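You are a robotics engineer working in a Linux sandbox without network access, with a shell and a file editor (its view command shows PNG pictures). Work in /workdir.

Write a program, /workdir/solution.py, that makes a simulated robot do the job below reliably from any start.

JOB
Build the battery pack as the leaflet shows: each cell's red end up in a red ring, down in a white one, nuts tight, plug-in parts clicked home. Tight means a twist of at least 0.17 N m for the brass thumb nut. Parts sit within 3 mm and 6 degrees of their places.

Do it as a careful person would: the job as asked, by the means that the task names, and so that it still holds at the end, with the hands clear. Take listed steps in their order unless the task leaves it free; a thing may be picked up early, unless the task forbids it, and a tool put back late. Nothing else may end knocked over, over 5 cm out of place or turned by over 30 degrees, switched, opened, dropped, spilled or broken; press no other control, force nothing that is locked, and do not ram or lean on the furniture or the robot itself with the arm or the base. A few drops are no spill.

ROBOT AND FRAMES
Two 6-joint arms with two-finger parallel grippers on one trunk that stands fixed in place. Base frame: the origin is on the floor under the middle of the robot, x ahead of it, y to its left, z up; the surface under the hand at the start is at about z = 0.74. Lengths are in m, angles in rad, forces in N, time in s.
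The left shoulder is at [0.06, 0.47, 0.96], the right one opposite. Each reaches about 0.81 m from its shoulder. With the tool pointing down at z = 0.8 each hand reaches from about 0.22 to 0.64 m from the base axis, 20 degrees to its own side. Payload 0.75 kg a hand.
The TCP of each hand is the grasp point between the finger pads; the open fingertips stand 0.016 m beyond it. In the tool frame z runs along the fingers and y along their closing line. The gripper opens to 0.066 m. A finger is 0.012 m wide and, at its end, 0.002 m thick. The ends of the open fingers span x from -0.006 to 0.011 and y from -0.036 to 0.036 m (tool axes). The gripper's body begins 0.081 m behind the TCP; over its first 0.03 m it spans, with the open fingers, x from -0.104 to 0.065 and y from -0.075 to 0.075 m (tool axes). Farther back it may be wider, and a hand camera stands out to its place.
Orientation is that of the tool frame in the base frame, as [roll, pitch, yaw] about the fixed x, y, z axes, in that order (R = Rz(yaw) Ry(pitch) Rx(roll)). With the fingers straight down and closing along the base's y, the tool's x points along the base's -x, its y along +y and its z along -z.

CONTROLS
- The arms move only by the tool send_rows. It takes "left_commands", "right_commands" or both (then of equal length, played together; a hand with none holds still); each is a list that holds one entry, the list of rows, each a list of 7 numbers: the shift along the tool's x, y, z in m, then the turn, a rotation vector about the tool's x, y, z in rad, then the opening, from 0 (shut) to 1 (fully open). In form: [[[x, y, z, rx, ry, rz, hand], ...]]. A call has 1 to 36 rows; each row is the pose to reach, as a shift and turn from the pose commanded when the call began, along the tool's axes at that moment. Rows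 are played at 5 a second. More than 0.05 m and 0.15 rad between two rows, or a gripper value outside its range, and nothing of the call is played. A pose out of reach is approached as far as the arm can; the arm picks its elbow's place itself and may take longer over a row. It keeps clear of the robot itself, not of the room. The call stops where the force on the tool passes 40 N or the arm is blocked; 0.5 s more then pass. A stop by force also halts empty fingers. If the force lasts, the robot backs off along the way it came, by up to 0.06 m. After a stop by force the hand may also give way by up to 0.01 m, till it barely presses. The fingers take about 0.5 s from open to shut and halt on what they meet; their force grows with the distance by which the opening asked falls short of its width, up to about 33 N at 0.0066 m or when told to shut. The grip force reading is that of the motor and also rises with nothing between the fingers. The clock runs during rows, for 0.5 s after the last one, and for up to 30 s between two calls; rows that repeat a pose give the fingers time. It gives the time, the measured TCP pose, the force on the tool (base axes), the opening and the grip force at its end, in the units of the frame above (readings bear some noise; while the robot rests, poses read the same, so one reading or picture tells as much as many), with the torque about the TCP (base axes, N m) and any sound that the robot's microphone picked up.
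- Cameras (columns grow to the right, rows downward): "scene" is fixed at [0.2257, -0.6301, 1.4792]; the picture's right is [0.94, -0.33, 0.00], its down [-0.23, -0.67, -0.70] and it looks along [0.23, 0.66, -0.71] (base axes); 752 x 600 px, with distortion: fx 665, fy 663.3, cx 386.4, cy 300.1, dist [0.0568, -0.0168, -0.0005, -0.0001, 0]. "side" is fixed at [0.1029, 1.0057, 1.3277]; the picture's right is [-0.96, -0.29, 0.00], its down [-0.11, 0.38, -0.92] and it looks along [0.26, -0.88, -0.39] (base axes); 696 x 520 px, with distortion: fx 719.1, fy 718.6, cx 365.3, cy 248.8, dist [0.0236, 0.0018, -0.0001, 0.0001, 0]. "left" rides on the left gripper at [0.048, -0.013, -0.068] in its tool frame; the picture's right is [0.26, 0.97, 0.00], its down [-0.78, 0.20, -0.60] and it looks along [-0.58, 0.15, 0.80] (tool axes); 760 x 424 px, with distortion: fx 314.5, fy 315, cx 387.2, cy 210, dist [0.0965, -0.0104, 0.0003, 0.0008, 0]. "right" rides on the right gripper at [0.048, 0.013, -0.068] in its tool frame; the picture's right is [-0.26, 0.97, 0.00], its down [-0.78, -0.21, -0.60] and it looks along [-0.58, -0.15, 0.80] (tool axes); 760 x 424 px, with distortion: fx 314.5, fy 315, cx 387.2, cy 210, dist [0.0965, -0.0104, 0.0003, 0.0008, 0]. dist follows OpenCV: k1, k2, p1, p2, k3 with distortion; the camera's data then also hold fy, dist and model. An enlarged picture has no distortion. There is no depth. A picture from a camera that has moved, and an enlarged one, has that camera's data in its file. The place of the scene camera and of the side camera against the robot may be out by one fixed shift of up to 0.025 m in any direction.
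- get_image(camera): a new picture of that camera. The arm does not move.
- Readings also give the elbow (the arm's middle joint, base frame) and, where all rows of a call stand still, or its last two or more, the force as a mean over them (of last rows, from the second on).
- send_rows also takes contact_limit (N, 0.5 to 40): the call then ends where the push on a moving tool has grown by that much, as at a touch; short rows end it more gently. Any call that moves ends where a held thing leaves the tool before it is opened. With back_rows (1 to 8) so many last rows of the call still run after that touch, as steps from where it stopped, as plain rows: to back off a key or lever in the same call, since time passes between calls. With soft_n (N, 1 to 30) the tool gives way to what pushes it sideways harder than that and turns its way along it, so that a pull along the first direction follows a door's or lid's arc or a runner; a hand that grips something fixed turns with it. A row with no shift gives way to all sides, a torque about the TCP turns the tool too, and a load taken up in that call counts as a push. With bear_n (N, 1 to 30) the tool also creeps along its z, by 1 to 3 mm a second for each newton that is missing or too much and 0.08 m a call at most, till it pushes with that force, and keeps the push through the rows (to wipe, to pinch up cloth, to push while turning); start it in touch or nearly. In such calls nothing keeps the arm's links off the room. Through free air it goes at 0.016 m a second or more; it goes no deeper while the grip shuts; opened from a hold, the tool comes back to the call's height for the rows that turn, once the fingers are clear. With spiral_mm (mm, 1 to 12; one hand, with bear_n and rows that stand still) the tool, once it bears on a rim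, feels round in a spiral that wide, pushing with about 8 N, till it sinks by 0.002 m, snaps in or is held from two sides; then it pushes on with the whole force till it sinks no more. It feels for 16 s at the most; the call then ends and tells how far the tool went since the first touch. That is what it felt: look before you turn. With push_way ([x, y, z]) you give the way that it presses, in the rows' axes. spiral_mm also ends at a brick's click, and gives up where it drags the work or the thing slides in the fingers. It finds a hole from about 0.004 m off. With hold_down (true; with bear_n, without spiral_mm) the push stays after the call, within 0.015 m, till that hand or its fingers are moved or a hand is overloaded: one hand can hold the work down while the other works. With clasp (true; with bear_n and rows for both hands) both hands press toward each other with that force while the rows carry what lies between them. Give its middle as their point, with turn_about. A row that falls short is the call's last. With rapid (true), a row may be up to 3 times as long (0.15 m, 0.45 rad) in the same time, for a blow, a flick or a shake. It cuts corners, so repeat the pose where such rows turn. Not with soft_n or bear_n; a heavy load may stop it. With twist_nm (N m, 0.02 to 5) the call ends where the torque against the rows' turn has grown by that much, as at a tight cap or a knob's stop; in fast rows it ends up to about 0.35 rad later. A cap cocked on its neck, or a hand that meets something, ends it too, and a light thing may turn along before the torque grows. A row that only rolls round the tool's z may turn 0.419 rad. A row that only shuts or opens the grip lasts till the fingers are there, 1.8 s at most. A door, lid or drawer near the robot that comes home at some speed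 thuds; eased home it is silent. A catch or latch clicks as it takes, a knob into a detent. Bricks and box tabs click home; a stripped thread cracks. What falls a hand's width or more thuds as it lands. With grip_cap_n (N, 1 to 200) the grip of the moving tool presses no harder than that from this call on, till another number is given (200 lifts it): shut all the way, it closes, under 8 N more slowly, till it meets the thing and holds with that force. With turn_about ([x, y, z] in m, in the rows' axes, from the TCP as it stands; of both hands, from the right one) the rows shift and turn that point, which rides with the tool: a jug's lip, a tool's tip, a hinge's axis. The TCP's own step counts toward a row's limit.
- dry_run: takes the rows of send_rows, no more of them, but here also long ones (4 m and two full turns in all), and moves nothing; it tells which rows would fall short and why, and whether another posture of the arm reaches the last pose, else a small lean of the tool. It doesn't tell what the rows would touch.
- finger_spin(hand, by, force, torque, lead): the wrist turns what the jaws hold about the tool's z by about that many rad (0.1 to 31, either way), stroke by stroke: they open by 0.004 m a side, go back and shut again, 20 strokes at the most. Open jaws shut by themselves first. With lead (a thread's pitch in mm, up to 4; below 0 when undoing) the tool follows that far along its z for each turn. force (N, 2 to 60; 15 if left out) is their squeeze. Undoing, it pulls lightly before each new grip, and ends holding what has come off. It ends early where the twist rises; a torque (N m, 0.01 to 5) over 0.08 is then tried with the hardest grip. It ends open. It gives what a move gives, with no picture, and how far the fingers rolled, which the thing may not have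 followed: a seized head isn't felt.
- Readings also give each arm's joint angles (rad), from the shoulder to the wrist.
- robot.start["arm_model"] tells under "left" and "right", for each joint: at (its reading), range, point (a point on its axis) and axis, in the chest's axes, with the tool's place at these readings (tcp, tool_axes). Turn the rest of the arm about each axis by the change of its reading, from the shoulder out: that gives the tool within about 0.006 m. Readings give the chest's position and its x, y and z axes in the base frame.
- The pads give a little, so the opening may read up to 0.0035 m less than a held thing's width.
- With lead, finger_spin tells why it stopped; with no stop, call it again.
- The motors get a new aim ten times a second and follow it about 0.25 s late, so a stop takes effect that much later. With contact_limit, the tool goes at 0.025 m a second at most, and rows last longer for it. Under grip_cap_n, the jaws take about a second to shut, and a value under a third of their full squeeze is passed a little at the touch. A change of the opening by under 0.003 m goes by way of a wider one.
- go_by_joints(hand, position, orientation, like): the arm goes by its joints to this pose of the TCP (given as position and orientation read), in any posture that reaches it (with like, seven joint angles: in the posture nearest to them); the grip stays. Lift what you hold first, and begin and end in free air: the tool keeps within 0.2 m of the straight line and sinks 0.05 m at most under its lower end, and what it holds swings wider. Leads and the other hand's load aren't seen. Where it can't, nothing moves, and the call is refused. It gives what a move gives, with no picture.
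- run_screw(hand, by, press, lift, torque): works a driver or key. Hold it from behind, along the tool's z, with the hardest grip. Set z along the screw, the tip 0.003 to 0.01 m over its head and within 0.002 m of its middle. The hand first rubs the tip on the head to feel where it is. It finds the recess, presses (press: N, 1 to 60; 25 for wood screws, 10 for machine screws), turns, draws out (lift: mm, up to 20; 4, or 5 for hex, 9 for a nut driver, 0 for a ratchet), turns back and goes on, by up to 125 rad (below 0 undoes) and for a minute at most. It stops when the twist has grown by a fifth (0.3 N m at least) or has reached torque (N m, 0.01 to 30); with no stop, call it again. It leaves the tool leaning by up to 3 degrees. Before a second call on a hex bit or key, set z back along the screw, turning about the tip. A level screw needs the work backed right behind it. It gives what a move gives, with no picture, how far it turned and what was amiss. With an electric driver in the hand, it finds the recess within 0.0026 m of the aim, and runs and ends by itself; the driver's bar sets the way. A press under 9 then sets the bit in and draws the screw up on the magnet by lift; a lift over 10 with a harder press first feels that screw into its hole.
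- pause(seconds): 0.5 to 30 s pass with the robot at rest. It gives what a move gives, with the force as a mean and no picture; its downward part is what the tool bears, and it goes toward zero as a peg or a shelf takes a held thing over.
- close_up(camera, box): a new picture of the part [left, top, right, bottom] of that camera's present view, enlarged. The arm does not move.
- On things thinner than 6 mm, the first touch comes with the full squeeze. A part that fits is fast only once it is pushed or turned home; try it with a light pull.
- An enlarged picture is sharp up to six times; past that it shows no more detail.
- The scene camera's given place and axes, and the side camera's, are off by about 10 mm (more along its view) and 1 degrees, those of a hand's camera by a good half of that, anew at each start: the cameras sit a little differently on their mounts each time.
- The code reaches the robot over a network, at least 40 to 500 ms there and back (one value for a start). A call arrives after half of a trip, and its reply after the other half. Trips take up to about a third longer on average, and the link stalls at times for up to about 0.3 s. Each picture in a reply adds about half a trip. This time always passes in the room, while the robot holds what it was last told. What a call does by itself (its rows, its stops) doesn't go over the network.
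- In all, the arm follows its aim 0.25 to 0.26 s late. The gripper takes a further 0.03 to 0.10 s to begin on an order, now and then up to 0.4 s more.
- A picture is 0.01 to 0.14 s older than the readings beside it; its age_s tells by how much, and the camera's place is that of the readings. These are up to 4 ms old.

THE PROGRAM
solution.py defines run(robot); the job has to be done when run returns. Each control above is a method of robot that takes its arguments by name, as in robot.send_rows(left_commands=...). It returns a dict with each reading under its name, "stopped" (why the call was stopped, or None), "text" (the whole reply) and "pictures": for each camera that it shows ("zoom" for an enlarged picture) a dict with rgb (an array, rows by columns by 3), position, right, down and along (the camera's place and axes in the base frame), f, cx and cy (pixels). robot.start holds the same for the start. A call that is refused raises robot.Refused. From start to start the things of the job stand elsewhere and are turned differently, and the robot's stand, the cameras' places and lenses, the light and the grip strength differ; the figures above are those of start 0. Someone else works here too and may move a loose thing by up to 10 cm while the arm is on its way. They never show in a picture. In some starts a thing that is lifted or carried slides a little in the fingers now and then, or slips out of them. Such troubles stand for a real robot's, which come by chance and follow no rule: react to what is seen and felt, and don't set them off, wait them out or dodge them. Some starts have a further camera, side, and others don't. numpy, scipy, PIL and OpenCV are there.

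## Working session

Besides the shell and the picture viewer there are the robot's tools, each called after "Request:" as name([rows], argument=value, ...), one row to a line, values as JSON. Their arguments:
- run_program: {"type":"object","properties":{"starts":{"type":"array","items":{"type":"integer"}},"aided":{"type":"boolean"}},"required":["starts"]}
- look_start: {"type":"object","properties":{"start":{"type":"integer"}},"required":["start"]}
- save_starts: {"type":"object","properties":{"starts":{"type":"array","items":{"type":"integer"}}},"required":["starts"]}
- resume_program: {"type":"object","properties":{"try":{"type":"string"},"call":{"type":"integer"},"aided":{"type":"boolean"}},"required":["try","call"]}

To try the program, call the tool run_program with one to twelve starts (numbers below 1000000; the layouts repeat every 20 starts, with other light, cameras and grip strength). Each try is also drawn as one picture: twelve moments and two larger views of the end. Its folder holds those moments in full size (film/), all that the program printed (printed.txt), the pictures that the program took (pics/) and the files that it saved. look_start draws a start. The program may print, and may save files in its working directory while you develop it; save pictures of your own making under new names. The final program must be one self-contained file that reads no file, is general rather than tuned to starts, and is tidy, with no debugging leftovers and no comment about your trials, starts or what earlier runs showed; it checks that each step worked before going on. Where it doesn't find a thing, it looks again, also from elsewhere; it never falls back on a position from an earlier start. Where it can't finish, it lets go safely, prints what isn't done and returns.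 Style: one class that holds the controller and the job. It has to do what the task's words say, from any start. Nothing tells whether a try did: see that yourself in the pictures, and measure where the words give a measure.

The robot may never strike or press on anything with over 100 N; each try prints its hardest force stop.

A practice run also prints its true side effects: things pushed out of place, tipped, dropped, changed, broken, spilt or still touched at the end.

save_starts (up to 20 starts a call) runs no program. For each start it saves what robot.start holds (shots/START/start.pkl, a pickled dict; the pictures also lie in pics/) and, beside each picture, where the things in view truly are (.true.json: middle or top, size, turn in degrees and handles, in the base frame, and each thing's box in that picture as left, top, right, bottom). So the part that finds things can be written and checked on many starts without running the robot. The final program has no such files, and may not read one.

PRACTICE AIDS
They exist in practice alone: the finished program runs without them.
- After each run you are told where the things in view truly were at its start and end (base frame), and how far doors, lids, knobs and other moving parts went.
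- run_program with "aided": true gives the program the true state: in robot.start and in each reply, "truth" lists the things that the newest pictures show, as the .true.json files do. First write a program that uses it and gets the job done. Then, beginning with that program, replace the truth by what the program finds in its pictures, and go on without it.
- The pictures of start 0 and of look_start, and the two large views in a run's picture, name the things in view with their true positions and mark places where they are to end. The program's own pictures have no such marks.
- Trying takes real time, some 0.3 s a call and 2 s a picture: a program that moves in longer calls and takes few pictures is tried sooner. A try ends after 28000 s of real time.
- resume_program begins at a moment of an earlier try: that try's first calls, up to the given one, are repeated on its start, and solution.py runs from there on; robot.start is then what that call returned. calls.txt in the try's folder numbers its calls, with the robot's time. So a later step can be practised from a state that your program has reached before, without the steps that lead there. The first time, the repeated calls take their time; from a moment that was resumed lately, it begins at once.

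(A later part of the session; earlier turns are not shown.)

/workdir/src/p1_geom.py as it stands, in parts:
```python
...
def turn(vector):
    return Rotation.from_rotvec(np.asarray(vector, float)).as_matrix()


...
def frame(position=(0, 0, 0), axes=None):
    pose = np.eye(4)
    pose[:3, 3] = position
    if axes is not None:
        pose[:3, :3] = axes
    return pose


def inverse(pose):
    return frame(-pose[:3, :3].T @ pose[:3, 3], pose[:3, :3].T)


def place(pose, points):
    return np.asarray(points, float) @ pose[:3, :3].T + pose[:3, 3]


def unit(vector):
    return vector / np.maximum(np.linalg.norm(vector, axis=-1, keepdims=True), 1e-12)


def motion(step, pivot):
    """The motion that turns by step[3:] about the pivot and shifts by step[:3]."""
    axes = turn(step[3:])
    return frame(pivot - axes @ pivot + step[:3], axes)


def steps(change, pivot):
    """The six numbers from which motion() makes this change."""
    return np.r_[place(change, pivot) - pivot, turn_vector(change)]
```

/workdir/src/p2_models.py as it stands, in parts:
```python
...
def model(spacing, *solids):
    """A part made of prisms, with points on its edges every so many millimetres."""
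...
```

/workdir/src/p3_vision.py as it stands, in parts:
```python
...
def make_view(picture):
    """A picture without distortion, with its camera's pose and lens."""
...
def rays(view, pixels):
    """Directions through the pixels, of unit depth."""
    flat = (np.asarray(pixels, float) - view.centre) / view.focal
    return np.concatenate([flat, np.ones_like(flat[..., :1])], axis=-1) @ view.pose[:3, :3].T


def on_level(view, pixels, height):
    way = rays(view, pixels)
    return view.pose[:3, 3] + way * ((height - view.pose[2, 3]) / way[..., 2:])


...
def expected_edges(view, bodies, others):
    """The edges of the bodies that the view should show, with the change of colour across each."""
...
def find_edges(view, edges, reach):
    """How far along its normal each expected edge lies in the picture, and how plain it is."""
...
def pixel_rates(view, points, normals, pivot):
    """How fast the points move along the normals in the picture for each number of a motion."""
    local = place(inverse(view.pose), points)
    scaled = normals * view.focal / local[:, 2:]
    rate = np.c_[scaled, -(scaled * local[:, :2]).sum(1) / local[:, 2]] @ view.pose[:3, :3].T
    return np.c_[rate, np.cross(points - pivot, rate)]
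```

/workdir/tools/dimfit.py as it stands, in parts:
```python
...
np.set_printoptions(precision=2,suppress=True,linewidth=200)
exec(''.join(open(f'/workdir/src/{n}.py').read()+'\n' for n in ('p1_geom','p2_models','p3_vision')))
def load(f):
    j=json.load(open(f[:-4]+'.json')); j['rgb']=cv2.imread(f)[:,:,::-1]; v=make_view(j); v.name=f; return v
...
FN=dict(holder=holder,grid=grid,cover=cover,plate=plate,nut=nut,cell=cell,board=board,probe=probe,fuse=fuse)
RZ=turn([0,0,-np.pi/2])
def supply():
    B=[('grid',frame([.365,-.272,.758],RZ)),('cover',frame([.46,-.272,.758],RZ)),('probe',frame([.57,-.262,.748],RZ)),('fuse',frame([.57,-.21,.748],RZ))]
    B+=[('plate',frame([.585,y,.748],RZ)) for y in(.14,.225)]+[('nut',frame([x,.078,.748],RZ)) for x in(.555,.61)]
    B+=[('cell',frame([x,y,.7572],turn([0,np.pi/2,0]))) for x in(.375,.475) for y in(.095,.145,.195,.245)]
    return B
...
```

Request:
run_program(starts=[12,1,8])

```text
start 12: the program ran to its end; ended at 220 s after 161 calls; force stops 0; side effects: none; picture: runs/005_start12/film.png
truly, at the start (base frame, m): teal lithium cell middle [0.375, 0.245, 0.757], turned 90.0 degrees; teal lithium cell middle [0.375, 0.195, 0.757], turned 90.0 degrees; teal lithium cell middle [0.375, 0.145, 0.757], turned 90.0 degrees; teal lithium cell middle [0.375, 0.095, 0.757], turned 90.0 degrees; teal lithium cell middle [0.475, 0.245, 0.757], turned 90.0 degrees; teal lithium cell middle [0.475, 0.195, 0.757], turned 90.0 degrees; teal lithium cell middle [0.475, 0.145, 0.757], turned 90.0 degrees; teal lithium cell middle [0.475, 0.095, 0.757], turned 90.0 degrees; cell spacer grid middle [0.365, -0.272, 0.769], turned -90.0 degrees; copper contact plate middle [0.585, 0.225, 0.756], turned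 -90.0 degrees; copper contact plate middle [0.585, 0.14, 0.756], turned -90.0 degrees; battery pack cover middle [0.46, -0.272, 0.767], turned -90.0 degrees; brass thumb nut middle [0.555, 0.078, 0.754], turned 90.0 degrees; brass thumb nut middle [0.61, 0.078, 0.754], turned 90.0 degrees; green temperature probe middle [0.57, -0.262, 0.772], turned -90.0 degrees; blue blade fuse middle [0.57, -0.21, 0.761], turned -90.0 degrees
truly, at the end (base frame, m): teal lithium cell middle [0.375, 0.245, 0.757], turned 90.0 degrees; teal lithium cell middle [0.375, 0.195, 0.757], turned 90.0 degrees; teal lithium cell middle [0.375, 0.145, 0.757], turned 90.0 degrees; teal lithium cell middle [0.375, 0.095, 0.757], turned 90.0 degrees; teal lithium cell middle [0.475, 0.245, 0.757], turned 90.0 degrees; teal lithium cell middle [0.475, 0.195, 0.757], turned 90.0 degrees; teal lithium cell middle [0.475, 0.145, 0.757], turned 90.0 degrees; teal lithium cell middle [0.475, 0.095, 0.757], turned 90.0 degrees; cell spacer grid middle [0.365, -0.272, 0.769], turned -90.0 degrees; copper contact plate middle [0.585, 0.225, 0.756], turned -90.0 degrees; copper contact plate middle [0.585, 0.14, 0.756], turned -90.0 degrees; battery pack cover middle [0.46, -0.272, 0.767], turned -90.0 degrees; brass thumb nut middle [0.555, 0.078, 0.754], turned 90.0 degrees; brass thumb nut middle [0.61, 0.078, 0.754], turned 90.0 degrees; green temperature probe middle [0.57, -0.262, 0.772], turned -90.0 degrees; blue blade fuse middle [0.57, -0.21, 0.761], turned -90.0 degrees

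start 1: the program ran to its end; ended at 230 s after 161 calls; force stops 0; side effects: none; picture: runs/005_start1/film.png
truly, at the start (base frame, m): teal lithium cell middle [0.375, 0.245, 0.757], turned 90.0 degrees; teal lithium cell middle [0.375, 0.195, 0.757], turned 90.0 degrees; teal lithium cell middle [0.375, 0.145, 0.757], turned 90.0 degrees; teal lithium cell middle [0.375, 0.095, 0.757], turned 90.0 degrees; teal lithium cell middle [0.475, 0.245, 0.757], turned 90.0 degrees; teal lithium cell middle [0.475, 0.195, 0.757], turned 90.0 degrees; teal lithium cell middle [0.475, 0.145, 0.757], turned 90.0 degrees; teal lithium cell middle [0.475, 0.095, 0.757], turned 90.0 degrees; cell spacer grid middle [0.365, -0.272, 0.769], turned -90.0 degrees; copper contact plate middle [0.585, 0.225, 0.756], turned -90.0 degrees; copper contact plate middle [0.585, 0.14, 0.756], turned -90.0 degrees; battery pack cover middle [0.46, -0.272, 0.767], turned -90.0 degrees; brass thumb nut middle [0.555, 0.078, 0.754], turned 90.0 degrees; brass thumb nut middle [0.61, 0.078, 0.754], turned 90.0 degrees; green temperature probe middle [0.57, -0.262, 0.772], turned -90.0 degrees; blue blade fuse middle [0.57, -0.21, 0.761], turned -90.0 degrees
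truly, at the end (base frame, m): teal lithium cell middle [0.375, 0.245, 0.757], turned 90.0 degrees; teal lithium cell middle [0.375, 0.195, 0.757], turned 90.0 degrees; teal lithium cell middle [0.375, 0.145, 0.757], turned 90.0 degrees; teal lithium cell middle [0.375, 0.095, 0.757], turned 90.0 degrees; teal lithium cell middle [0.475, 0.245, 0.757], turned 90.0 degrees; teal lithium cell middle [0.475, 0.195, 0.757], turned 90.0 degrees; teal lithium cell middle [0.475, 0.145, 0.757], turned 90.0 degrees; teal lithium cell middle [0.475, 0.095, 0.757], turned 90.0 degrees; cell spacer grid middle [0.365, -0.272, 0.769], turned -90.0 degrees; copper contact plate middle [0.585, 0.225, 0.756], turned -90.0 degrees; copper contact plate middle [0.585, 0.14, 0.756], turned -90.0 degrees; battery pack cover middle [0.46, -0.272, 0.767], turned -90.0 degrees; brass thumb nut middle [0.555, 0.078, 0.754], turned 90.0 degrees; brass thumb nut middle [0.61, 0.078, 0.754], turned 90.0 degrees; green temperature probe middle [0.57, -0.262, 0.772], turned -90.0 degrees; blue blade fuse middle [0.57, -0.21, 0.761], turned -90.0 degrees

start 8: the program ran to its end; ended at 163 s after 161 calls; force stops 0; side effects: none; picture: runs/005_start8/film.png
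truly, at the start (base frame, m): teal lithium cell middle [0.375, 0.245, 0.757], turned 90.0 degrees; teal lithium cell middle [0.375, 0.195, 0.757], turned 90.0 degrees; teal lithium cell middle [0.375, 0.145, 0.757], turned 90.0 degrees; teal lithium cell middle [0.375, 0.095, 0.757], turned 90.0 degrees; teal lithium cell middle [0.475, 0.245, 0.757], turned 90.0 degrees; teal lithium cell middle [0.475, 0.195, 0.757], turned 90.0 degrees; teal lithium cell middle [0.475, 0.145, 0.757], turned 90.0 degrees; teal lithium cell middle [0.475, 0.095, 0.757], turned 90.0 degrees; cell spacer grid middle [0.365, -0.272, 0.769], turned -90.0 degrees; copper contact plate middle [0.585, 0.225, 0.756], turned -90.0 degrees; copper contact plate middle [0.585, 0.14, 0.756], turned -90.0 degrees; battery pack cover middle [0.46, -0.272, 0.767], turned -90.0 degrees; brass thumb nut middle [0.555, 0.078, 0.754], turned 90.0 degrees; brass thumb nut middle [0.61, 0.078, 0.754], turned 90.0 degrees; green temperature probe middle [0.57, -0.262, 0.772], turned -90.0 degrees; blue blade fuse middle [0.57, -0.21, 0.761], turned -90.0 degrees
truly, at the end (base frame, m): teal lithium cell middle [0.375, 0.245, 0.757], turned 90.0 degrees; teal lithium cell middle [0.375, 0.195, 0.757], turned 90.0 degrees; teal lithium cell middle [0.375, 0.145, 0.757], turned 90.0 degrees; teal lithium cell middle [0.375, 0.095, 0.757], turned 90.0 degrees; teal lithium cell middle [0.475, 0.245, 0.757], turned 90.0 degrees; teal lithium cell middle [0.475, 0.195, 0.757], turned 90.0 degrees; teal lithium cell middle [0.475, 0.145, 0.757], turned 90.0 degrees; teal lithium cell middle [0.475, 0.095, 0.757], turned 90.0 degrees; cell spacer grid middle [0.365, -0.272, 0.769], turned -90.0 degrees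; copper contact plate middle [0.585, 0.225, 0.756], turned -90.0 degrees; copper contact plate middle [0.585, 0.14, 0.756], turned -90.0 degrees; battery pack cover middle [0.46, -0.272, 0.767], turned -90.0 degrees; brass thumb nut middle [0.555, 0.078, 0.754], turned 90.0 degrees; brass thumb nut middle [0.61, 0.078, 0.754], turned 90.0 degrees; green temperature probe middle [0.57, -0.262, 0.772], turned -90.0 degrees; blue blade fuse middle [0.57, -0.21, 0.761], turned -90.0 degrees
```

```bash
cd /workdir; cat > src/p4_arm.py <<'EOF'
# ---------------------------------------------------------------------------- arm kinematics

JOINTS = [0, 1, 3, 4, 5, 6]


def make_chain(description, chest):
    """One arm's six joints in the base frame, from the robot's description of it."""
    pick = lambda key: np.array(description[key], float)[JOINTS]
    left, _, right = np.linalg.svd(np.array(description["tool_axes"], float).T)
    return Record(at=pick("at"), limits=pick("range"), points=place(chest, pick("point")),
                  axes=unit(pick("axis") @ chest[:3, :3].T), tool=chest @ frame(description["tcp"], left @ right))


def forward(chain, angles):
    """The tool's pose, and the joints' axes and points, at these joint angles."""
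    pose, axes, points = np.eye(4), [], []
    for axis, point, spin in zip(chain.axes, chain.points, turn(chain.axes * (angles - chain.at)[:, None])):
        axes.append(pose[:3, :3] @ axis)
        points.append(place(pose, point))
        pose = pose @ frame(point - spin @ point, spin)
    return pose @ chain.tool, np.array(axes), np.array(points)


def jacobian(tool, axes, points):
    return np.r_[np.cross(axes, tool[:3, 3] - points).T, axes.T]


def joint_angles(chain, goal, guess):
    """The joint angles near the guess that bring the tool to the goal, or None where there are none."""
    angles = np.array(guess, float)
    for _ in range(60):
        tool, axes, points = forward(chain, angles)
        miss = steps(goal @ inverse(tool), tool[:3, 3])
        if np.abs(miss).max() < 2e-5:
            return angles
        rates = jacobian(tool, axes, points)
        step = np.linalg.solve(rates.T @ rates + 1e-6 * np.eye(6), rates.T @ miss)
        angles = np.clip(angles + step * min(1, 0.4 / np.abs(step).max()), *chain.limits.T)
    return None
EOF
cat >> src/p3_vision.py <<'EOF'


def shifted(bodies, change):
    return [Record(model=body.model, pose=change @ body.pose) for body in bodies]


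def best_shift(view, edges, reach, slopes, shrink):
    """The shift of the picture, up to reach pixels, that lays most expected edges on real ones."""
    size = np.linalg.norm(edges.change, axis=1, keepdims=True)
    way = edges.change / size / (10 + 0.2 * size)
    weights = np.c_[way * edges.normals[:, :1], way * edges.normals[:, 1:]].astype(np.float32)
    corners = np.round((edges.pixels + 0.5) / shrink - 0.5).astype(int) + 1
    every, width = max(1, len(weights) // 250), 2 * reach + 1
    votes = np.zeros((width, width), np.float32)
    for (x, y), weight in zip(corners[::every], weights[::every]):
        votes += np.clip(slopes[y:y + width, x:x + width] @ weight, -0.3, 1)
    y, x = np.unravel_index(votes.argmax(), votes.shape)
    return np.array([x - reach, y - reach]) * shrink, votes.max() / (len(weights[::every]) + 10)


def search(view, bodies, others, pivot, doubt):
    """A rough motion that brings the bodies onto their picture, from up to doubt (m, rad) away."""
    eye = view.pose[:3, 3]
    scale = view.focal[0] / max((pivot - eye) @ view.pose[:3, 2], 0.03)
    shrink = int(np.clip(round(0.9 * MM * scale), 2, 6))
    reach = int(np.clip(doubt[0] * scale / shrink, 3, 45))
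    small = cv2.resize(view.colour, None, fx=1 / shrink, fy=1 / shrink, interpolation=cv2.INTER_AREA)
    slopes = np.dstack([cv2.Sobel(small, -1, 1, 0), cv2.Sobel(small, -1, 0, 1)]) / 4
    slopes = np.pad(slopes, [(reach + 2, reach + 2)] * 2 + [(0, 0)])
    radius = max(np.linalg.norm(body.pose[:3, 3] - pivot) + body.model.radius for body in bodies)
    turns = int(min(doubt[1] * radius / (3 * MM) + 0.5, 4))
    depths = int(min(doubt[0] * radius / np.linalg.norm(pivot - eye) / (3 * MM) + 0.5, 2))
    best, change = (-np.inf, None), np.eye(4)
    for angle in np.arange(-turns, turns + 1) * doubt[1] / (turns + 0.5):
        for depth in np.arange(-depths, depths + 1) * doubt[0] / (depths + 0.5):
            trial = motion(np.r_[depth * unit(pivot - eye), angle * EZ], pivot)
            edges = expected_edges(view, shifted(bodies, trial), others)
            if len(edges.points) >= 12:
                shift, score = best_shift(view, edges, reach, slopes, shrink)
                if score > best[0]:
                    middle = edges.pixels.mean(0)
                    before, after = unit(rays(view, [middle, middle + shift]))
                    way = (after - before) * np.linalg.norm(edges.points.mean(0) - eye)
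                    best, change = (score, None), frame(way) @ trial
    return change


def align(view, bodies, others, pivot, spread, doubt=None):
    """Fit the bodies, as one rigid group, to a picture.

    spread is the covariance of the motion (about the pivot) that is thought possible. The result holds
    the motion, its covariance, the information that the picture alone gives and the share of edges met."""
    change = np.eye(4) if doubt is None else search(view, bodies, others, pivot, doubt)
    belief = np.linalg.inv(spread)
    scale = view.focal[0] / max((pivot - view.pose[:3, 3]) @ view.pose[:3, 2], 0.03)
    wide = float(np.clip(2.5 * MM * scale, 4, 16))
    result = Record(change=change, spread=spread, information=np.zeros((6, 6)), share=0.0, count=0)
    for reach in (wide, 0.7 * wide, 0.5 * wide, max(2.5, 0.25 * wide), 2.5):
        edges = expected_edges(view, shifted(bodies, change), others)
        if len(edges.points) < 12:
            return Record(change=change, spread=spread, information=np.zeros((6, 6)), share=0.0, count=0)
        shift, plain = find_edges(view, edges, round(reach))
        centre = place(change, pivot)
        rates, so_far = pixel_rates(view, edges.points, edges.normals, centre), steps(change, pivot)
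        trust = 1 / (0.25 * (1 + plain.sum() / 25))
        weights, step = plain, np.zeros(6)
        for _ in range(6):
            weights = plain / (1 + ((rates @ step - shift) / (0.3 * reach)) ** 2) ** 2 if step.any() else \
                plain / (1 + (shift / reach) ** 2)
            information = trust * rates.T @ (rates * weights[:, None])
            step = np.linalg.solve(information + belief, trust * rates.T @ (weights * shift) - belief @ so_far)
        change = motion(step, centre) @ change
        met = plain * (np.abs(rates @ step - shift) < max(1.0, 0.3 * MM * scale))
        result = Record(change=change, spread=np.linalg.inv(information + belief), information=information,
                        share=met.mean(), count=met.sum())
    return result
EOF
sed -i "s/('p1_geom','p2_models','p3_vision')/('p1_geom','p2_models','p3_vision','p4_arm')/" tools/dimfit.py
cat > tools/cal1.py <<'EOF'
exec(open('/workdir/tools/dimfit.py').read())
import pickle
DIM,HP,_=pickle.load(open('v/dims.pkl','rb'))
M={k:FN[k](DIM[k]) for k in DIM}
B=[Record(kind=k,pose=T,model=M[k]) for k,T in supply()]+[Record(kind='holder',pose=frame([.505,-.05,.748],RZ),model=M['holder'])]
out={}
for st in (12,1,8):
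    d=f'runs/005_start{st}/'; am,log=pickle.load(open(d+'log.pkl','rb')); res=[]
    for e in log:
        if e['kind']!='img' or e['tag']=='finger': continue
        p=dict(e['pic']); p['rgb']=cv2.imread(d+e['file'])[:,:,::-1]; v=make_view(p)
        dark=cv2.morphologyEx((v.rgb.max(2)<60).astype(np.uint8),cv2.MORPH_OPEN,np.ones((9,9),np.uint8))
        m=np.zeros_like(v.usable)
        P=[np.array([(0,300),(250,150),(275,190),(200,424),(0,424)]),np.array([(472,92),(760,85),(760,424),(640,424),(472,140)])]
        if e['h']=='left': P=[np.c_[774-q[:,0],q[:,1]] for q in P]
        cv2.fillPoly(m,P,255); m=cv2.dilate(m,np.ones((31,31),np.uint8)); v.usable[m>0]=0
        read=v.pose.copy(); piv=on_level(v,np.array([380,150.]),0.765)
        vis=[b for b in B if np.linalg.norm(b.pose[:3,3]-piv)<0.25]
        r=align(v,vis,[],piv,np.diag([.02]*3+[.08]*3)**2,(0.03,6*DEG)); v.pose=inverse(r.change)@v.pose
        r=align(v,vis,[],piv,np.diag([.02]*3+[.08]*3)**2); v.pose=inverse(r.change)@v.pose
        h=e['h']; T=frame(e['read'][h+'_position'],Rotation.from_euler('xyz',e['read'][h+'_orientation']).as_matrix())
        true=v.pose@inverse(read)@T; x=steps(true@inverse(T),T[:3,3])
        print(st,h[0],e['tag'],e['file'][2:5],np.round(T[:3,3],3),'share %.2f n %d'%(r.share,r.count),'d',x[:3]*1e3,x[3:]/DEG)
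        res.append(dict(h=h,tag=e['tag'],T=T,q=np.array(e['read'][h+'_joint angles'])[JOINTS],cam=v.pose,readcam=read,share=r.share,count=r.count,info=r.information,piv=piv,cmd=e['cmd']))
    out[st]=(am,res)
pickle.dump(out,open('v/cal.pkl','wb'))
EOF
time python3 tools/cal1.py > v/cal1.txt; grep "^12 " v/cal1.txt;  grep -v "^12 " v/cal1.txt | awk 'NR%4==0'
```

```text
12 r cal 012 [ 0.44 -0.05  0.92] share 0.83 n 899 d [ 6.49  7.16 -0.15] [ 1.8  -0.44 -5.6 ]
12 r cal 013 [ 0.47 -0.05  0.91] share 0.90 n 862 d [7.19 7.09 1.81] [ 2.72 -0.17 -5.4 ]
12 r cal 014 [ 0.47 -0.08  0.91] share 0.79 n 722 d [ 2.59 11.57  5.2 ] [ 3.12  0.52 -5.66]
12 r cal 015 [ 0.49 -0.06  0.91] share 0.73 n 351 d [2.41 9.93 7.79] [ 3.8   1.13 -5.47]
12 r cal 016 [ 0.47 -0.08  0.92] share 0.69 n 972 d [-4.03 11.67  3.75] [ 2.02  0.54 -6.  ]
12 r cal 017 [ 0.47 -0.08  0.92] share 0.82 n 1039 d [-0.97 12.41  0.11] [ 2.02 -0.76 -5.65]
12 r cal 018 [ 0.44 -0.08  0.91] share 0.88 n 1023 d [ 7.31  1.45 -0.  ] [ 1.68 -0.4  -5.73]
12 r cal 019 [ 0.44 -0.08  0.91] share 0.88 n 942 d [ 3.77 -3.76 -0.37] [ 1.69 -0.33 -5.76]
12 r cal 020 [ 0.44 -0.08  0.91] share 0.81 n 860 d [ 6.51  7.23 -0.33] [ 1.72 -0.63 -5.68]
12 r cal 021 [ 0.46 -0.27  0.89] share 0.89 n 410 d [7.91 6.72 0.12] [ 1.42 -1.33 -6.08]
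12 r cal 022 [ 0.46 -0.27  0.84] share 0.79 n 634 d [-3.58 10.51  0.18] [ 2.03 -1.23 -6.22]
12 r cal 023 [ 0.46 -0.27  0.83] share 0.76 n 712 d [-1.91  8.83  3.24] [ 1.48 -0.16 -6.54]
12 r cal 024 [ 0.37 -0.27  0.84] share 0.37 n 357 d [3.5  6.54 5.  ] [ 1.65  1.12 -5.52]
12 r cal 025 [ 0.37 -0.27  0.84] share 0.92 n 831 d [8.12 7.16 0.03] [ 1.56 -1.09 -6.33]
12 r cal 026 [ 0.33 -0.27  0.9 ] share 0.87 n 925 d [6.69 7.83 2.04] [ 2.63 -0.74 -5.99]
12 r cal 027 [ 0.5  -0.27  0.86] share 0.85 n 336 d [ 6.99  6.38 -2.96] [ 0.   -1.57 -5.85]
12 r cal 028 [ 0.52 -0.25  0.85] share 0.84 n 320 d [ 2.76 10.59  0.65] [ 1.55 -1.47 -5.98]
12 r cal 029 [ 0.45 -0.12  0.96] share 0.85 n 988 d [ 2.41 12.05  2.8 ] [ 2.46 -0.08 -5.68]
12 r cal 030 [ 0.38 -0.02  0.92] share 0.65 n 1090 d [ 1.39 11.19  7.  ] [ 3.82  1.68 -5.18]
12 r cal 031 [ 0.38 -0.02  0.92] share 0.50 n 707 d [-0.04  8.18  8.97] [ 2.13  2.55 -5.86]
12 r cal 032 [ 0.44 -0.05  0.92] share 0.85 n 884 d [ 6.19  7.22 -0.18] [ 1.83 -0.45 -5.57]
12 r from01 033 [ 0.48 -0.07  0.89] share 0.76 n 607 d [ 2.76 11.15  5.65] [ 3.27  0.64 -5.63]
12 r from0-1 034 [ 0.48 -0.07  0.9 ] share 0.75 n 575 d [ 2.59 10.87  5.79] [ 3.36  0.67 -5.58]
12 r from11 035 [ 0.48 -0.07  0.9 ] share 0.74 n 567 d [ 2.47 10.83  5.65] [ 3.37  0.61 -5.59]
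12 r from1-1 036 [ 0.48 -0.07  0.9 ] share 0.74 n 565 d [ 2.75 10.91  5.74] [ 3.36  0.68 -5.6 ]
12 r from21 037 [ 0.48 -0.07  0.9 ] share 0.73 n 556 d [ 2.83 10.82  5.77] [ 3.36  0.68 -5.57]
12 r from2-1 038 [ 0.48 -0.07  0.89] share 0.77 n 621 d [ 2.84 10.76  5.88] [ 3.26  0.64 -5.65]
12 l cal 039 [0.42 0.17 0.88] share 0.82 n 763 d [4.27 2.1  6.29] [ 4.56 -0.19 -1.37]
12 l cal 040 [0.42 0.17 0.88] share 0.85 n 530 d [5.46 4.32 6.56] [ 4.14  0.72 -1.31]
12 l cal 041 [0.42 0.17 0.88] share 0.75 n 1215 d [1.95 2.13 6.08] [ 4.07 -0.73 -1.42]
12 l cal 042 [0.42 0.17 0.88] share 0.77 n 781 d [1.37 3.81 6.02] [ 3.3  -0.4  -1.44]
12 l cal 043 [0.42 0.17 0.88] share 0.78 n 472 d [2.54 5.64 6.36] [ 3.17  0.48 -1.44]
12 l cal 044 [0.42 0.17 0.88] share 0.80 n 1145 d [1.43 2.85 6.44] [ 3.72 -0.65 -1.42]
12 l cal 045 [0.4  0.17 0.84] share 0.65 n 550 d [4.12 1.25 6.46] [ 4.51 -0.95 -1.02]
12 l cal 046 [0.47 0.17 0.83] share 0.80 n 606 d [3.19 1.46 6.13] [ 4.58 -0.18 -1.45]
12 l cal 047 [0.36 0.12 0.82] share 0.60 n 917 d [4.95 2.92 5.57] [ 4.53 -0.69 -1.81]
12 l cal 048 [0.53 0.14 0.86] share 0.87 n 489 d [2.   0.32 6.  ] [ 4.81 -0.13 -0.59]
12 l cal 049 [0.53 0.11 0.85] share 0.74 n 424 d [-2.08  1.14  2.45] [ 4.02 -0.08 -1.44]
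12 l cal 050 [0.42 0.05 0.91] share 0.82 n 977 d [0.46 2.91 2.25] [ 4.25 -1.1  -1.03]
12 l cal 051 [0.42 0.02 0.89] share 0.74 n 806 d [-3.35  2.77 -1.02] [ 3.8  -0.59 -1.69]
12 l cal 052 [0.42 0.17 0.88] share 0.81 n 746 d [3.98 2.04 6.22] [ 4.59 -0.22 -1.37]
1 r cal 015 [ 0.49 -0.06  0.91] share 0.72 n 395 d [1.69 4.2  8.96] [ 3.3   1.   -3.17]
1 r cal 019 [ 0.44 -0.08  0.91] share 0.87 n 902 d [-1.77 -0.73  2.06] [ 3.25 -0.38 -3.14]
1 r cal 023 [ 0.46 -0.27  0.83] share 0.73 n 649 d [1.85 4.09 5.81] [ 1.43 -0.66 -4.4 ]
1 r cal 027 [ 0.5  -0.27  0.87] share 0.77 n 397 d [4.18 2.93 0.34] [ 2.15 -1.06 -3.68]
1 r cal 031 [ 0.38 -0.02  0.92] share 0.49 n 692 d [3.63 2.41 9.74] [ 1.78  1.31 -4.2 ]
1 r from11 035 [ 0.48 -0.07  0.9 ] share 0.75 n 518 d [1.71 5.4  7.31] [ 3.2   0.84 -3.16]
1 l cal 039 [0.42 0.17 0.88] share 0.87 n 939 d [-0.22 -6.13 -2.38] [-3.82 -0.65  5.62]
1 l cal 043 [0.42 0.17 0.88] share 0.72 n 484 d [-6.39 -4.96 -2.76] [-3.23 -0.17  5.42]
1 l cal 047 [0.36 0.12 0.82] share 0.65 n 956 d [-0.95 -7.34 -1.73] [-3.76 -0.27  5.83]
1 l cal 051 [0.42 0.02 0.89] share 0.45 n 521 d [-2.97 -8.22  5.84] [-4.18  0.    4.97]
8 r cal 014 [ 0.47 -0.08  0.91] share 0.81 n 853 d [-1.17  3.9  -0.83] [ 0.45  1.1  -0.27]
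8 r cal 018 [ 0.44 -0.08  0.91] share 0.91 n 1034 d [ 5.5   1.54 -1.53] [0.93 2.19 0.35]
8 r cal 022 [ 0.46 -0.27  0.84] share 0.86 n 708 d [-7.13  0.88 -1.76] [ 1.4   0.46 -0.55]
8 r cal 026 [ 0.33 -0.27  0.9 ] share 0.89 n 1015 d [ 1.49  4.26 -2.73] [ 0.43  1.47 -0.74]
8 r cal 030 [ 0.38 -0.02  0.92] share 0.67 n 1098 d [ 0.27  2.6  -1.45] [-0.14  1.09 -0.74]
8 r from0-1 034 [ 0.48 -0.07  0.9 ] share 0.80 n 633 d [-0.69  3.5  -0.88] [ 0.42  1.14 -0.36]
8 r from2-1 038 [ 0.48 -0.07  0.89] share 0.79 n 739 d [-0.88  3.65 -0.59] [ 0.4   1.06 -0.41]
8 l cal 042 [0.42 0.17 0.88] share 0.76 n 739 d [ -3.6  -10.42   2.84] [-1.09 -2.   -0.05]
8 l cal 046 [0.47 0.17 0.83] share 0.83 n 655 d [ 6.84 -2.26  2.96] [-0.73 -1.78 -0.06]
8 l cal 050 [0.42 0.05 0.91] share 0.80 n 1029 d [ 3.02 -8.57  7.91] [-1.07 -1.48  0.04]
real	1m48.268s
user	1m48.473s
sys	0m0.452s
```

```bash
cd /workdir; cat > tools/cal2.py <<'EOF'
exec(open('/workdir/tools/dimfit.py').read())
import pickle
from scipy.optimize import least_squares
out=pickle.load(open('v/cal.pkl','rb'))
CH=frame([0,0,.96])
for st,(am,res) in out.items():
  for h in ('right','left'):
    ch=make_chain(am[h],CH); R=[r for r in res if r['h']==h and r['share']>0.6 and not r['tag'].startswith('from')]
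    for r in R: r['qq']=joint_angles(ch,r['T'],r['q'])
    R=[r for r in R if r['qq'] is not None]
    if st==12: print('ik-read', np.abs(np.array([r['qq']-r['q'] for r in R])).max(0)*1e3)
    def pred(x,r,mode):
        q=r['qq']; T,ax,pt=forward(ch,q); dq=x[:6].copy()
        if 'g' in mode:
            for j,(com) in ((1,T[:3,3]*.3+pt[4]*.4+pt[2]*.3),(2,T[:3,3]*.3+pt[4]*.7),(3,T[:3,3]),(4,T[:3,3])):
                dq[j]+=x[17+j]*np.cross(com-pt[j],-EZ)@ax[j]
        Tt=forward(ch,q+dq)[0]
        if 'p' in mode: Tt[:3,3]=T[:3,3]+(Tt[:3,3]-T[:3,3])*x[22]
        if 'b' in mode: Tt=motion(x[12:18],pt[1])@Tt
        cam=inverse(r['T'])@r['readcam']
        return Tt@motion(x[6:12],cam[:3,3])@cam
    def rs(x,mode):
        o=[]
        for r in R:
            P=pred(x,r,mode); e=steps(r['cam']@inverse(P),r['T'][:3,3]); o.append(np.r_[e[:3]/MM,e[3:]/DEG*3])
        return np.r_[np.concatenate(o),x[:18]*3,x[18:22]*1,(x[22]-.5)*.1]
    for mode in ('','b','bg','g','bgp'):
        s=least_squares(rs,np.r_[np.zeros(22),1],args=(mode,),loss='soft_l1',f_scale=0.5); x=s.x
        e=s.fun[:6*len(R)].reshape(-1,6)
        print(st,h[0],len(R),mode.ljust(3),'rms mm %.2f deg %.2f'%(np.sqrt((e[:,:3]**2).sum(1).mean()),np.sqrt((e[:,3:]**2).sum(1).mean())/3),*(('dq',x[:6]/DEG,'cam',x[6:9]/MM,x[9:12]/DEG,'base',x[12:15]/MM,x[15:18]/DEG,'g',x[18:22],'p %.2f'%x[22]) if mode in('g','bg') else ()))
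EOF
time python3 tools/cal2.py
cat > tools/fr.py <<'EOF'
exec(open('/workdir/tools/dimfit.py').read())
import pickle
for st in (12,):
    am,log=pickle.load(open(f'runs/005_start{st}/log.pkl','rb')); ch=make_chain(am['right'],frame([0,0,.96]))
    A=turn(EZ*45*DEG); P0=np.array([.48,-.07,.9])
    for e in log:
        if e['kind']=='move' and e['tag'][:4] in('from','step','back','paus'):
            h='right'; T=frame(e['read'][h+'_position'],Rotation.from_euler('xyz',e['read'][h+'_orientation']).as_matrix())
            q=np.array(e['read'][h+'_joint angles'])[JOINTS]; qc=joint_angles(ch,e['cmd'],q); qr=joint_angles(ch,T,q)
            print(e['tag'].ljust(9),'%.1f'%e['read']['time'],(T[:3,3]-P0)@A*1e3,'q-qc mrad',np.round((qr-qc)*1e3,1),np.array(e['read'][h+'_force'])@A)
EOF
python3 tools/fr.py
```

```text
ik-read [1.61 2.02 5.01 1.61 3.37 2.8 ]
12 r 19     rms mm 1.52 deg 0.16
12 r 19 b   rms mm 0.43 deg 0.13
12 r 19 bg  rms mm 0.42 deg 0.12 dq [-0.21 -0.32 -0.14  1.13 -1.5   0.58] cam [-8.97  8.08  3.82] [ 0.22 -0.21  4.61] base [-5.7  -0.56  1.68] [ 0.    0.   -0.21] g [0.01 0.   0.02 0.02] p 0.50
12 r 19 g   rms mm 1.04 deg 0.19 dq [-0.08 -2.31  1.06  1.1  -1.48  0.46] cam [-8.57  8.28  6.43] [ 0.22 -0.24  5.07] base [ 0. -0. -0.] [ 0. -0. -0.] g [0.04 0.   0.07 0.02] p 0.50
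12 r 19 bgp rms mm 0.42 deg 0.12
ik-read [0.99 0.99 1.54 2.45 1.49 3.63]
12 l 14     rms mm 1.57 deg 0.20
12 l 14 b   rms mm 0.35 deg 0.17
12 l 14 bg  rms mm 0.35 deg 0.16 dq [ 0.41  0.5   0.21 -2.62  2.27  0.52] cam [-0.55 -2.53 -6.87] [-0.73 -0.27  0.14] base [ 8.   -3.02  1.05] [ 0.26 -0.41 -0.41] g [-0.   -0.01  0.01  0.04] p 0.50
12 l 14 g   rms mm 1.38 deg 0.18 dq [ 0.52  2.51 -1.71 -3.07  3.13 -0.99] cam [-1.29 -3.52 -8.77] [-0.74 -0.19 -1.19] base [ 0.  0. -0.] [ 0. -0.  0.] g [-0.03 -0.04 -0.02  0.05] p 0.50
12 l 14 bgp rms mm 0.33 deg 0.15
1 r 20     rms mm 2.20 deg 0.19
1 r 20 b   rms mm 0.42 deg 0.13
1 r 20 bg  rms mm 0.41 deg 0.11 dq [-0.33 -0.04 -0.32  2.   -2.01  0.38] cam [-5.85  1.64  0.33] [-0.27  0.44  1.8 ] base [-7.76 -1.8   2.51] [-0.03 -0.08 -0.33] g [0.   0.01 0.01 0.02] p 0.50
1 r 20 g   rms mm 1.47 deg 0.24 dq [-0.27 -2.83  1.21  1.88 -2.11 -2.81] cam [-5.83  3.9   3.12] [-0.31  0.39  5.42] base [ 0.  0. -0.] [ 0. -0.  0.] g [0.05 0.03 0.07 0.  ] p 0.50
1 r 20 bgp rms mm 0.41 deg 0.11
1 l 13     rms mm 1.63 deg 0.17
1 l 13 b   rms mm 0.52 deg 0.14
1 l 13 bg  rms mm 0.51 deg 0.13 dq [-0.3  -0.39  0.35  1.64 -2.45  1.39] cam [-3.99 -2.52  6.55] [ 0.36 -0.15 -2.89] base [-9.44  1.06  1.26] [-0.44  0.57  0.3 ] g [-0.01 -0.01  0.03  0.04] p 0.50
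1 l 13 g   rms mm 1.50 deg 0.15 dq [-0.12 -2.32  1.59  2.41 -3.27  2.07] cam [-3.61 -2.06  6.16] [ 0.35 -0.17 -2.37] base [-0.  0. -0.] [-0.  0. -0.] g [ 0.02  0.05 -0.   -0.  ] p 0.50
1 l 13 bgp rms mm 0.49 deg 0.13
8 r 20     rms mm 0.45 deg 0.09
8 r 20 b   rms mm 0.27 deg 0.08
8 r 20 bg  rms mm 0.27 deg 0.07 dq [-0.32 -0.21  0.36  2.06  0.29 -0.38] cam [-2.15  6.73  4.83] [ 0.61  0.14 -0.79] base [ 2.36 -1.58  1.65] [ 0.18 -0.15 -0.32] g [0.   0.   0.02 0.02] p 0.50
8 r 20 g   rms mm 0.43 deg 0.09 dq [-0.9  -0.1   0.05  2.09  0.44 -1.24] cam [-2.58  6.95  3.03] [ 0.56  0.14 -0.19] base [0. 0. 0.] [ 0. -0. -0.] g [-0.    0.   -0.01  0.01] p 0.50
8 r 20 bgp rms mm 0.27 deg 0.07
8 l 13     rms mm 0.99 deg 0.19
8 l 13 b   rms mm 0.53 deg 0.17
8 l 13 bg  rms mm 0.53 deg 0.15 dq [ 0.03  0.06  0.28 -0.35 -2.11  0.93] cam [-7.14  1.56 -0.71] [-0.17  0.08  0.81] base [-6.12  0.03  2.03] [-0.13 -0.1  -0.03] g [-0.   -0.01  0.02  0.03] p 0.50
8 l 13 g   rms mm 0.94 deg 0.18 dq [ 0.53 -1.68  1.47 -0.34 -2.29  0.86] cam [-7.15  1.24 -0.3 ] [-0.22  0.06  0.27] base [-0.  0. -0.] [-0.  0.  0.] g [ 0.02 -0.    0.05  0.01] p 0.50
8 l 13 bgp rms mm 0.51 deg 0.15
from01    101.3 [ -1.56   1.13 -13.6 ] q-qc mrad [ 2.3 22.   3.3 -1.4 -4.3  6.3] [14.57  0.57 -1.8 ]
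from0-1   104.7 [-2.12  0.99  1.4 ] q-qc mrad [  2.4 -10.3  13.7  -2.9  -5.5   6.7] [-10.25  -0.35  -1.8 ]
from11    107.9 [-1.63 -1.06  1.  ] q-qc mrad [-1.1 -6.8  8.5 -3.2 -1.8  9.2] [-8.56  0.21  0.1 ]
from1-1   111.2 [-0.57  0.71  2.  ] q-qc mrad [ 0.5 -4.2  0.5  2.5  3.8  2.5] [-1.63 -0.64  0.6 ]
from21    114.5 [-0.28  0.85  2.9 ] q-qc mrad [ 0.8 -5.4 -0.1  2.4  3.5  2.8] [ 4.67 -0.57  1.3 ]
from2-1   117.8 [ -2.33   0.78 -10.9 ] q-qc mrad [ 0.9 16.1  4.3  1.3  0.6  4.3] [-2.9   0.35 -3.7 ]
step0 1   119.4 [-0.85  0.85 -8.3 ] q-qc mrad [ 1.1 11.9  3.9  0.9  0.2  5.8] [-4.03 -1.06 -3.  ]
step0 2   120.5 [-0.28  0.57 -7.  ] q-qc mrad [ 0.5  7.7  7.2  1.2 -0.9  5. ] [-5.16 -0.21 -3.1 ]
step0 3   121.6 [ 0.78  0.64 -5.4 ] q-qc mrad [0.4 4.9 7.  2.3 0.1 2.4] [-6.01 -0.07 -2.2 ]
step0 4   122.6 [ 1.77  0.49 -3.9 ] q-qc mrad [ 0.1  1.5  8.7  2.5 -1.1  2. ] [-7.92 -0.57 -2.1 ]
step0 6   123.7 [ 3.96  0.57 -0.1 ] q-qc mrad [ 0.  -6.1 10.7  3.2 -2.5  0.6] [-9.76 -0.85 -0.9 ]
step0 8   124.8 [6.58 0.35 1.7 ] q-qc mrad [-0.2 -7.   6.6  2.9  0.5  1.6] [-11.95   0.49   0.5 ]
step0 7   125.9 [6.65 0.28 1.7 ] q-qc mrad [-0.3 -4.3  2.2  3.   0.1  1.4] [-4.45  0.07  0.4 ]
step0 6   126.9 [6.58 0.21 1.2 ] q-qc mrad [-0.4 -0.4 -3.   3.   1.4  1.3] [ 5.09 -0.28  1.3 ]
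step0 5   128.0 [6.79 0.42 1.  ] q-qc mrad [  0.1   4.3 -10.5   2.7   4.3   2. ] [4.03 0.21 2.7 ]
step0 4   129.1 [ 5.66  0.28 -0.8 ] q-qc mrad [ -0.    8.1 -12.1   2.2   6.    3.1] [ 6.43 -0.21  0.7 ]
step0 2   130.1 [ 2.47  0.49 -5.8 ] q-qc mrad [ 0.4 15.1 -9.6  1.7  6.5  3.7] [10.82  0.21 -0.4 ]
step0 0   131.2 [ 0.14  0.42 -9.7 ] q-qc mrad [ 0.3 21.8 -9.3  1.6  5.5  3.6] [12.23 -1.06 -0.4 ]
step0 -2  132.3 [ -1.98   0.57 -11.4 ] q-qc mrad [ 0.7 25.  -9.7  0.9  5.7  5.4] [14.35 -0.64 -1.4 ]
back      133.5 [ -1.98   0.57 -11.2 ] q-qc mrad [ 0.6 17.7  2.5  1.   0.8  5.2] [ 2.69 -0.57 -3.3 ]
step1 1   134.6 [ -2.05   0.21 -10.8 ] q-qc mrad [-2.1 16.6  3.4  2.3  0.1  1.9] [ 2.83 -0.   -3.7 ]
step1 2   135.7 [ -1.91   0.49 -10.5 ] q-qc mrad [-3.4 16.2  3.2  2.5 -0.4  1.5] [ 0.78 -0.35 -4.4 ]
step1 3   136.7 [ -1.7    1.84 -10.1 ] q-qc mrad [-2.7 16.4  1.4  2.2  1.2  2.3] [ 5.66 -0.   -3.7 ]
step1 4   137.8 [-1.34  3.04 -9.9 ] q-qc mrad [-2.3 16.8  0.2  2.1  1.   2.8] [ 4.81  0.99 -2.4 ]
step1 6   138.9 [-1.27  5.23 -9.6 ] q-qc mrad [-1.9 16.7 -0.6  2.   1.9  3.2] [ 5.44 -1.06 -1.4 ]
step1 8   139.9 [-1.27  6.08 -9.3 ] q-qc mrad [-4.2 16.4 -1.1  3.1  2.7  0.4] [ 4.31 -0.21 -2.  ]
step1 7   141.0 [-1.2   6.58 -9.1 ] q-qc mrad [-1.2 16.4 -1.7  1.7  3.4  4. ] [ 3.96 -0.28 -1.5 ]
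step1 6   142.1 [-1.13  6.65 -8.8 ] q-qc mrad [ 0.9 15.1  0.   0.8  0.9  6.6] [ 3.61  0.64 -2.3 ]
step1 5   143.2 [-1.06  6.58 -8.7 ] q-qc mrad [ 2.7 15.1 -0.5 -0.1  1.3  8.9] [ 2.9   0.92 -2.2 ]
step1 4   144.2 [-0.99  6.51 -8.5 ] q-qc mrad [ 4.3 15.1 -1.1  0.   2.   8.4] [ 6.36 -0.28 -1.8 ]
step1 2   145.3 [-1.13  3.11 -8.4 ] q-qc mrad [ 3.3 13.9  0.9 -5.4  0.1 11.8] [ 5.73 -0.35 -1.4 ]
step1 0   146.4 [-1.06  1.06 -8.1 ] q-qc mrad [ 3.2 13.8  0.  -5.5  1.  11.7] [ 4.95  0.71 -2.1 ]
step1 -2  147.4 [-1.41 -0.28 -7.8 ] q-qc mrad [ 3.7 11.6  3.2 -2.9 -0.9 10.5] [ 4.53  0.14 -1.2 ]
back      148.7 [-1.34 -0.35 -7.6 ] q-qc mrad [-0.4 11.8  2.  -0.9  0.1  5.4] [ 4.53  0.57 -1.9 ]
step2 1   149.8 [-1.34 -0.35 -7.4 ] q-qc mrad [-0.4 12.7  3.3 -0.9 -2.1  5.4] [ 4.24 -0.42 -2.4 ]
step2 2   150.8 [-1.48 -0.35 -7.3 ] q-qc mrad [-0.4 13.2  5.6 -0.9 -4.8  5.4] [ 2.97  0.57 -2.8 ]
step2 3   151.9 [-2.19 -0.35 -7.3 ] q-qc mrad [-0.4 14.6  5.3 -1.  -1.   5.5] [-2.05  0.64 -3.7 ]
step2 4   153.0 [-2.55 -0.28 -7.1 ] q-qc mrad [-0.3 15.4  6.3 -1.1 -0.7  5.6] [-2.19  0.78 -4.5 ]
step2 6   154.0 [-2.83 -0.28 -6.7 ] q-qc mrad [-0.4 17.2  8.1 -0.7 -2.4  4.2] [-0.99 -0.28 -4.4 ]
step2 8   155.1 [-3.18 -0.21 -6.5 ] q-qc mrad [-0.3 19.  10.8 -0.8 -4.8  4.4] [ 2.19  0.35 -4.5 ]
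step2 7   156.2 [-3.11 -0.28 -6.  ] q-qc mrad [-0.4 17.6  7.9 -0.7 -0.6  4.3] [ 4.74  0.35 -3.6 ]
step2 6   157.3 [-2.97 -0.28 -5.6 ] q-qc mrad [-0.4 16.6  4.8 -0.8  3.5  4.4] [ 5.3  -0.35 -2.3 ]
step2 5   158.3 [-2.9  -0.35 -5.1 ] q-qc mrad [-0.6 14.1  4.5 -0.7  4.3  4.2] [ 1.34  0.07 -1.5 ]
step2 4   159.4 [-2.19 -0.35 -4.6 ] q-qc mrad [-0.3 12.6  2.8 -1.6  3.4  6.9] [ 6.79 -0.71 -1.6 ]
step2 2   160.5 [-1.06 -0.21 -4.2 ] q-qc mrad [ 0.  11.1 -1.6 -1.6  4.4  7.3] [ 4.17 -0.35 -0.8 ]
step2 0   161.5 [-0.28 -0.42 -3.9 ] q-qc mrad [-0.6  8.6 -3.9 -0.7  4.2  5.3] [ 5.8 -0.  -0.3]
step2 -2  162.6 [ 0.35 -0.35 -3.7 ] q-qc mrad [-0.6  5.5 -4.8 -0.1  3.3  4. ] [4.88 0.07 1.4 ]
back      163.9 [ 0.35 -0.35 -3.7 ] q-qc mrad [-0.6  7.7 -1.8 -0.1 -2.   3.9] [ 6.43 -0.07 -0.6 ]
pause     166.2 [ 0.07 -0.35 -3.8 ] q-qc mrad [-0.4  7.4 -1.1 -0.6 -1.4  5.3] [ 5.59 -1.06 -0.6 ]
pause     168.6 [-0.14 -0.28 -3.8 ] q-qc mrad [-0.3  6.6  0.3 -0.7 -1.9  5.5] [ 4.74 -0.64 -0.4 ]
pause     170.9 [-0.35 -0.21 -3.8 ] q-qc mrad [-0.2  5.9  1.6 -0.8 -2.5  5.6] [ 4.67 -0.14 -0.4 ]
real	1m29.164s
user	1m28.970s
sys	0m0.095s
```

```bash
cd /workdir; cat > tools/t.py <<'EOF'
exec(open('/workdir/tools/dimfit.py').read())
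import pickle
d='runs/005_start8/'; am,log=pickle.load(open(d+'log.pkl','rb')); ims=[]
for e in log:
    if e['kind']=='img' and e['tag']=='finger':
        p=dict(e['pic']); p['rgb']=cv2.imread(d+e['file'])[:,:,::-1]; v=make_view(p)
        print(e['file'],e['h'],e['read'][e['h']+'_gripper_width'])
        if e['file'][2:5] in('000','002','003','005'):
            im=(255*(v.rgb[:,:,::-1]/255.)**0.55).astype(np.uint8); im=cv2.resize(im,None,fx=1.25,fy=1.25,interpolation=cv2.INTER_CUBIC)
            for x in range(0,760,50): cv2.line(im,(int(x*1.25),0),(int(x*1.25),8),(0,0,255)); cv2.putText(im,str(x),(int(x*1.25),20),0,.35,(0,0,255))
            for y in range(0,424,50): cv2.line(im,(0,int(y*1.25)),(8,int(y*1.25)),(0,0,255)); cv2.putText(im,str(y),(10,int(y*1.25)+4),0,.35,(0,0,255))
            ims.append(im)
cv2.imwrite('v/m.png',np.vstack([np.hstack(ims[:2]),np.hstack(ims[2:])]))
EOF
python3 tools/t.py
```

```text
im000.png left 0.066
im001.png left 0.0459
im002.png left 0.0299
im003.png left 0.018
im004.png left 0.0061
im005.png left 0.0
im006.png right 0.066
im007.png right 0.0459
im008.png right 0.0299
im009.png right 0.018
im010.png right 0.0061
im011.png right 0.0
```

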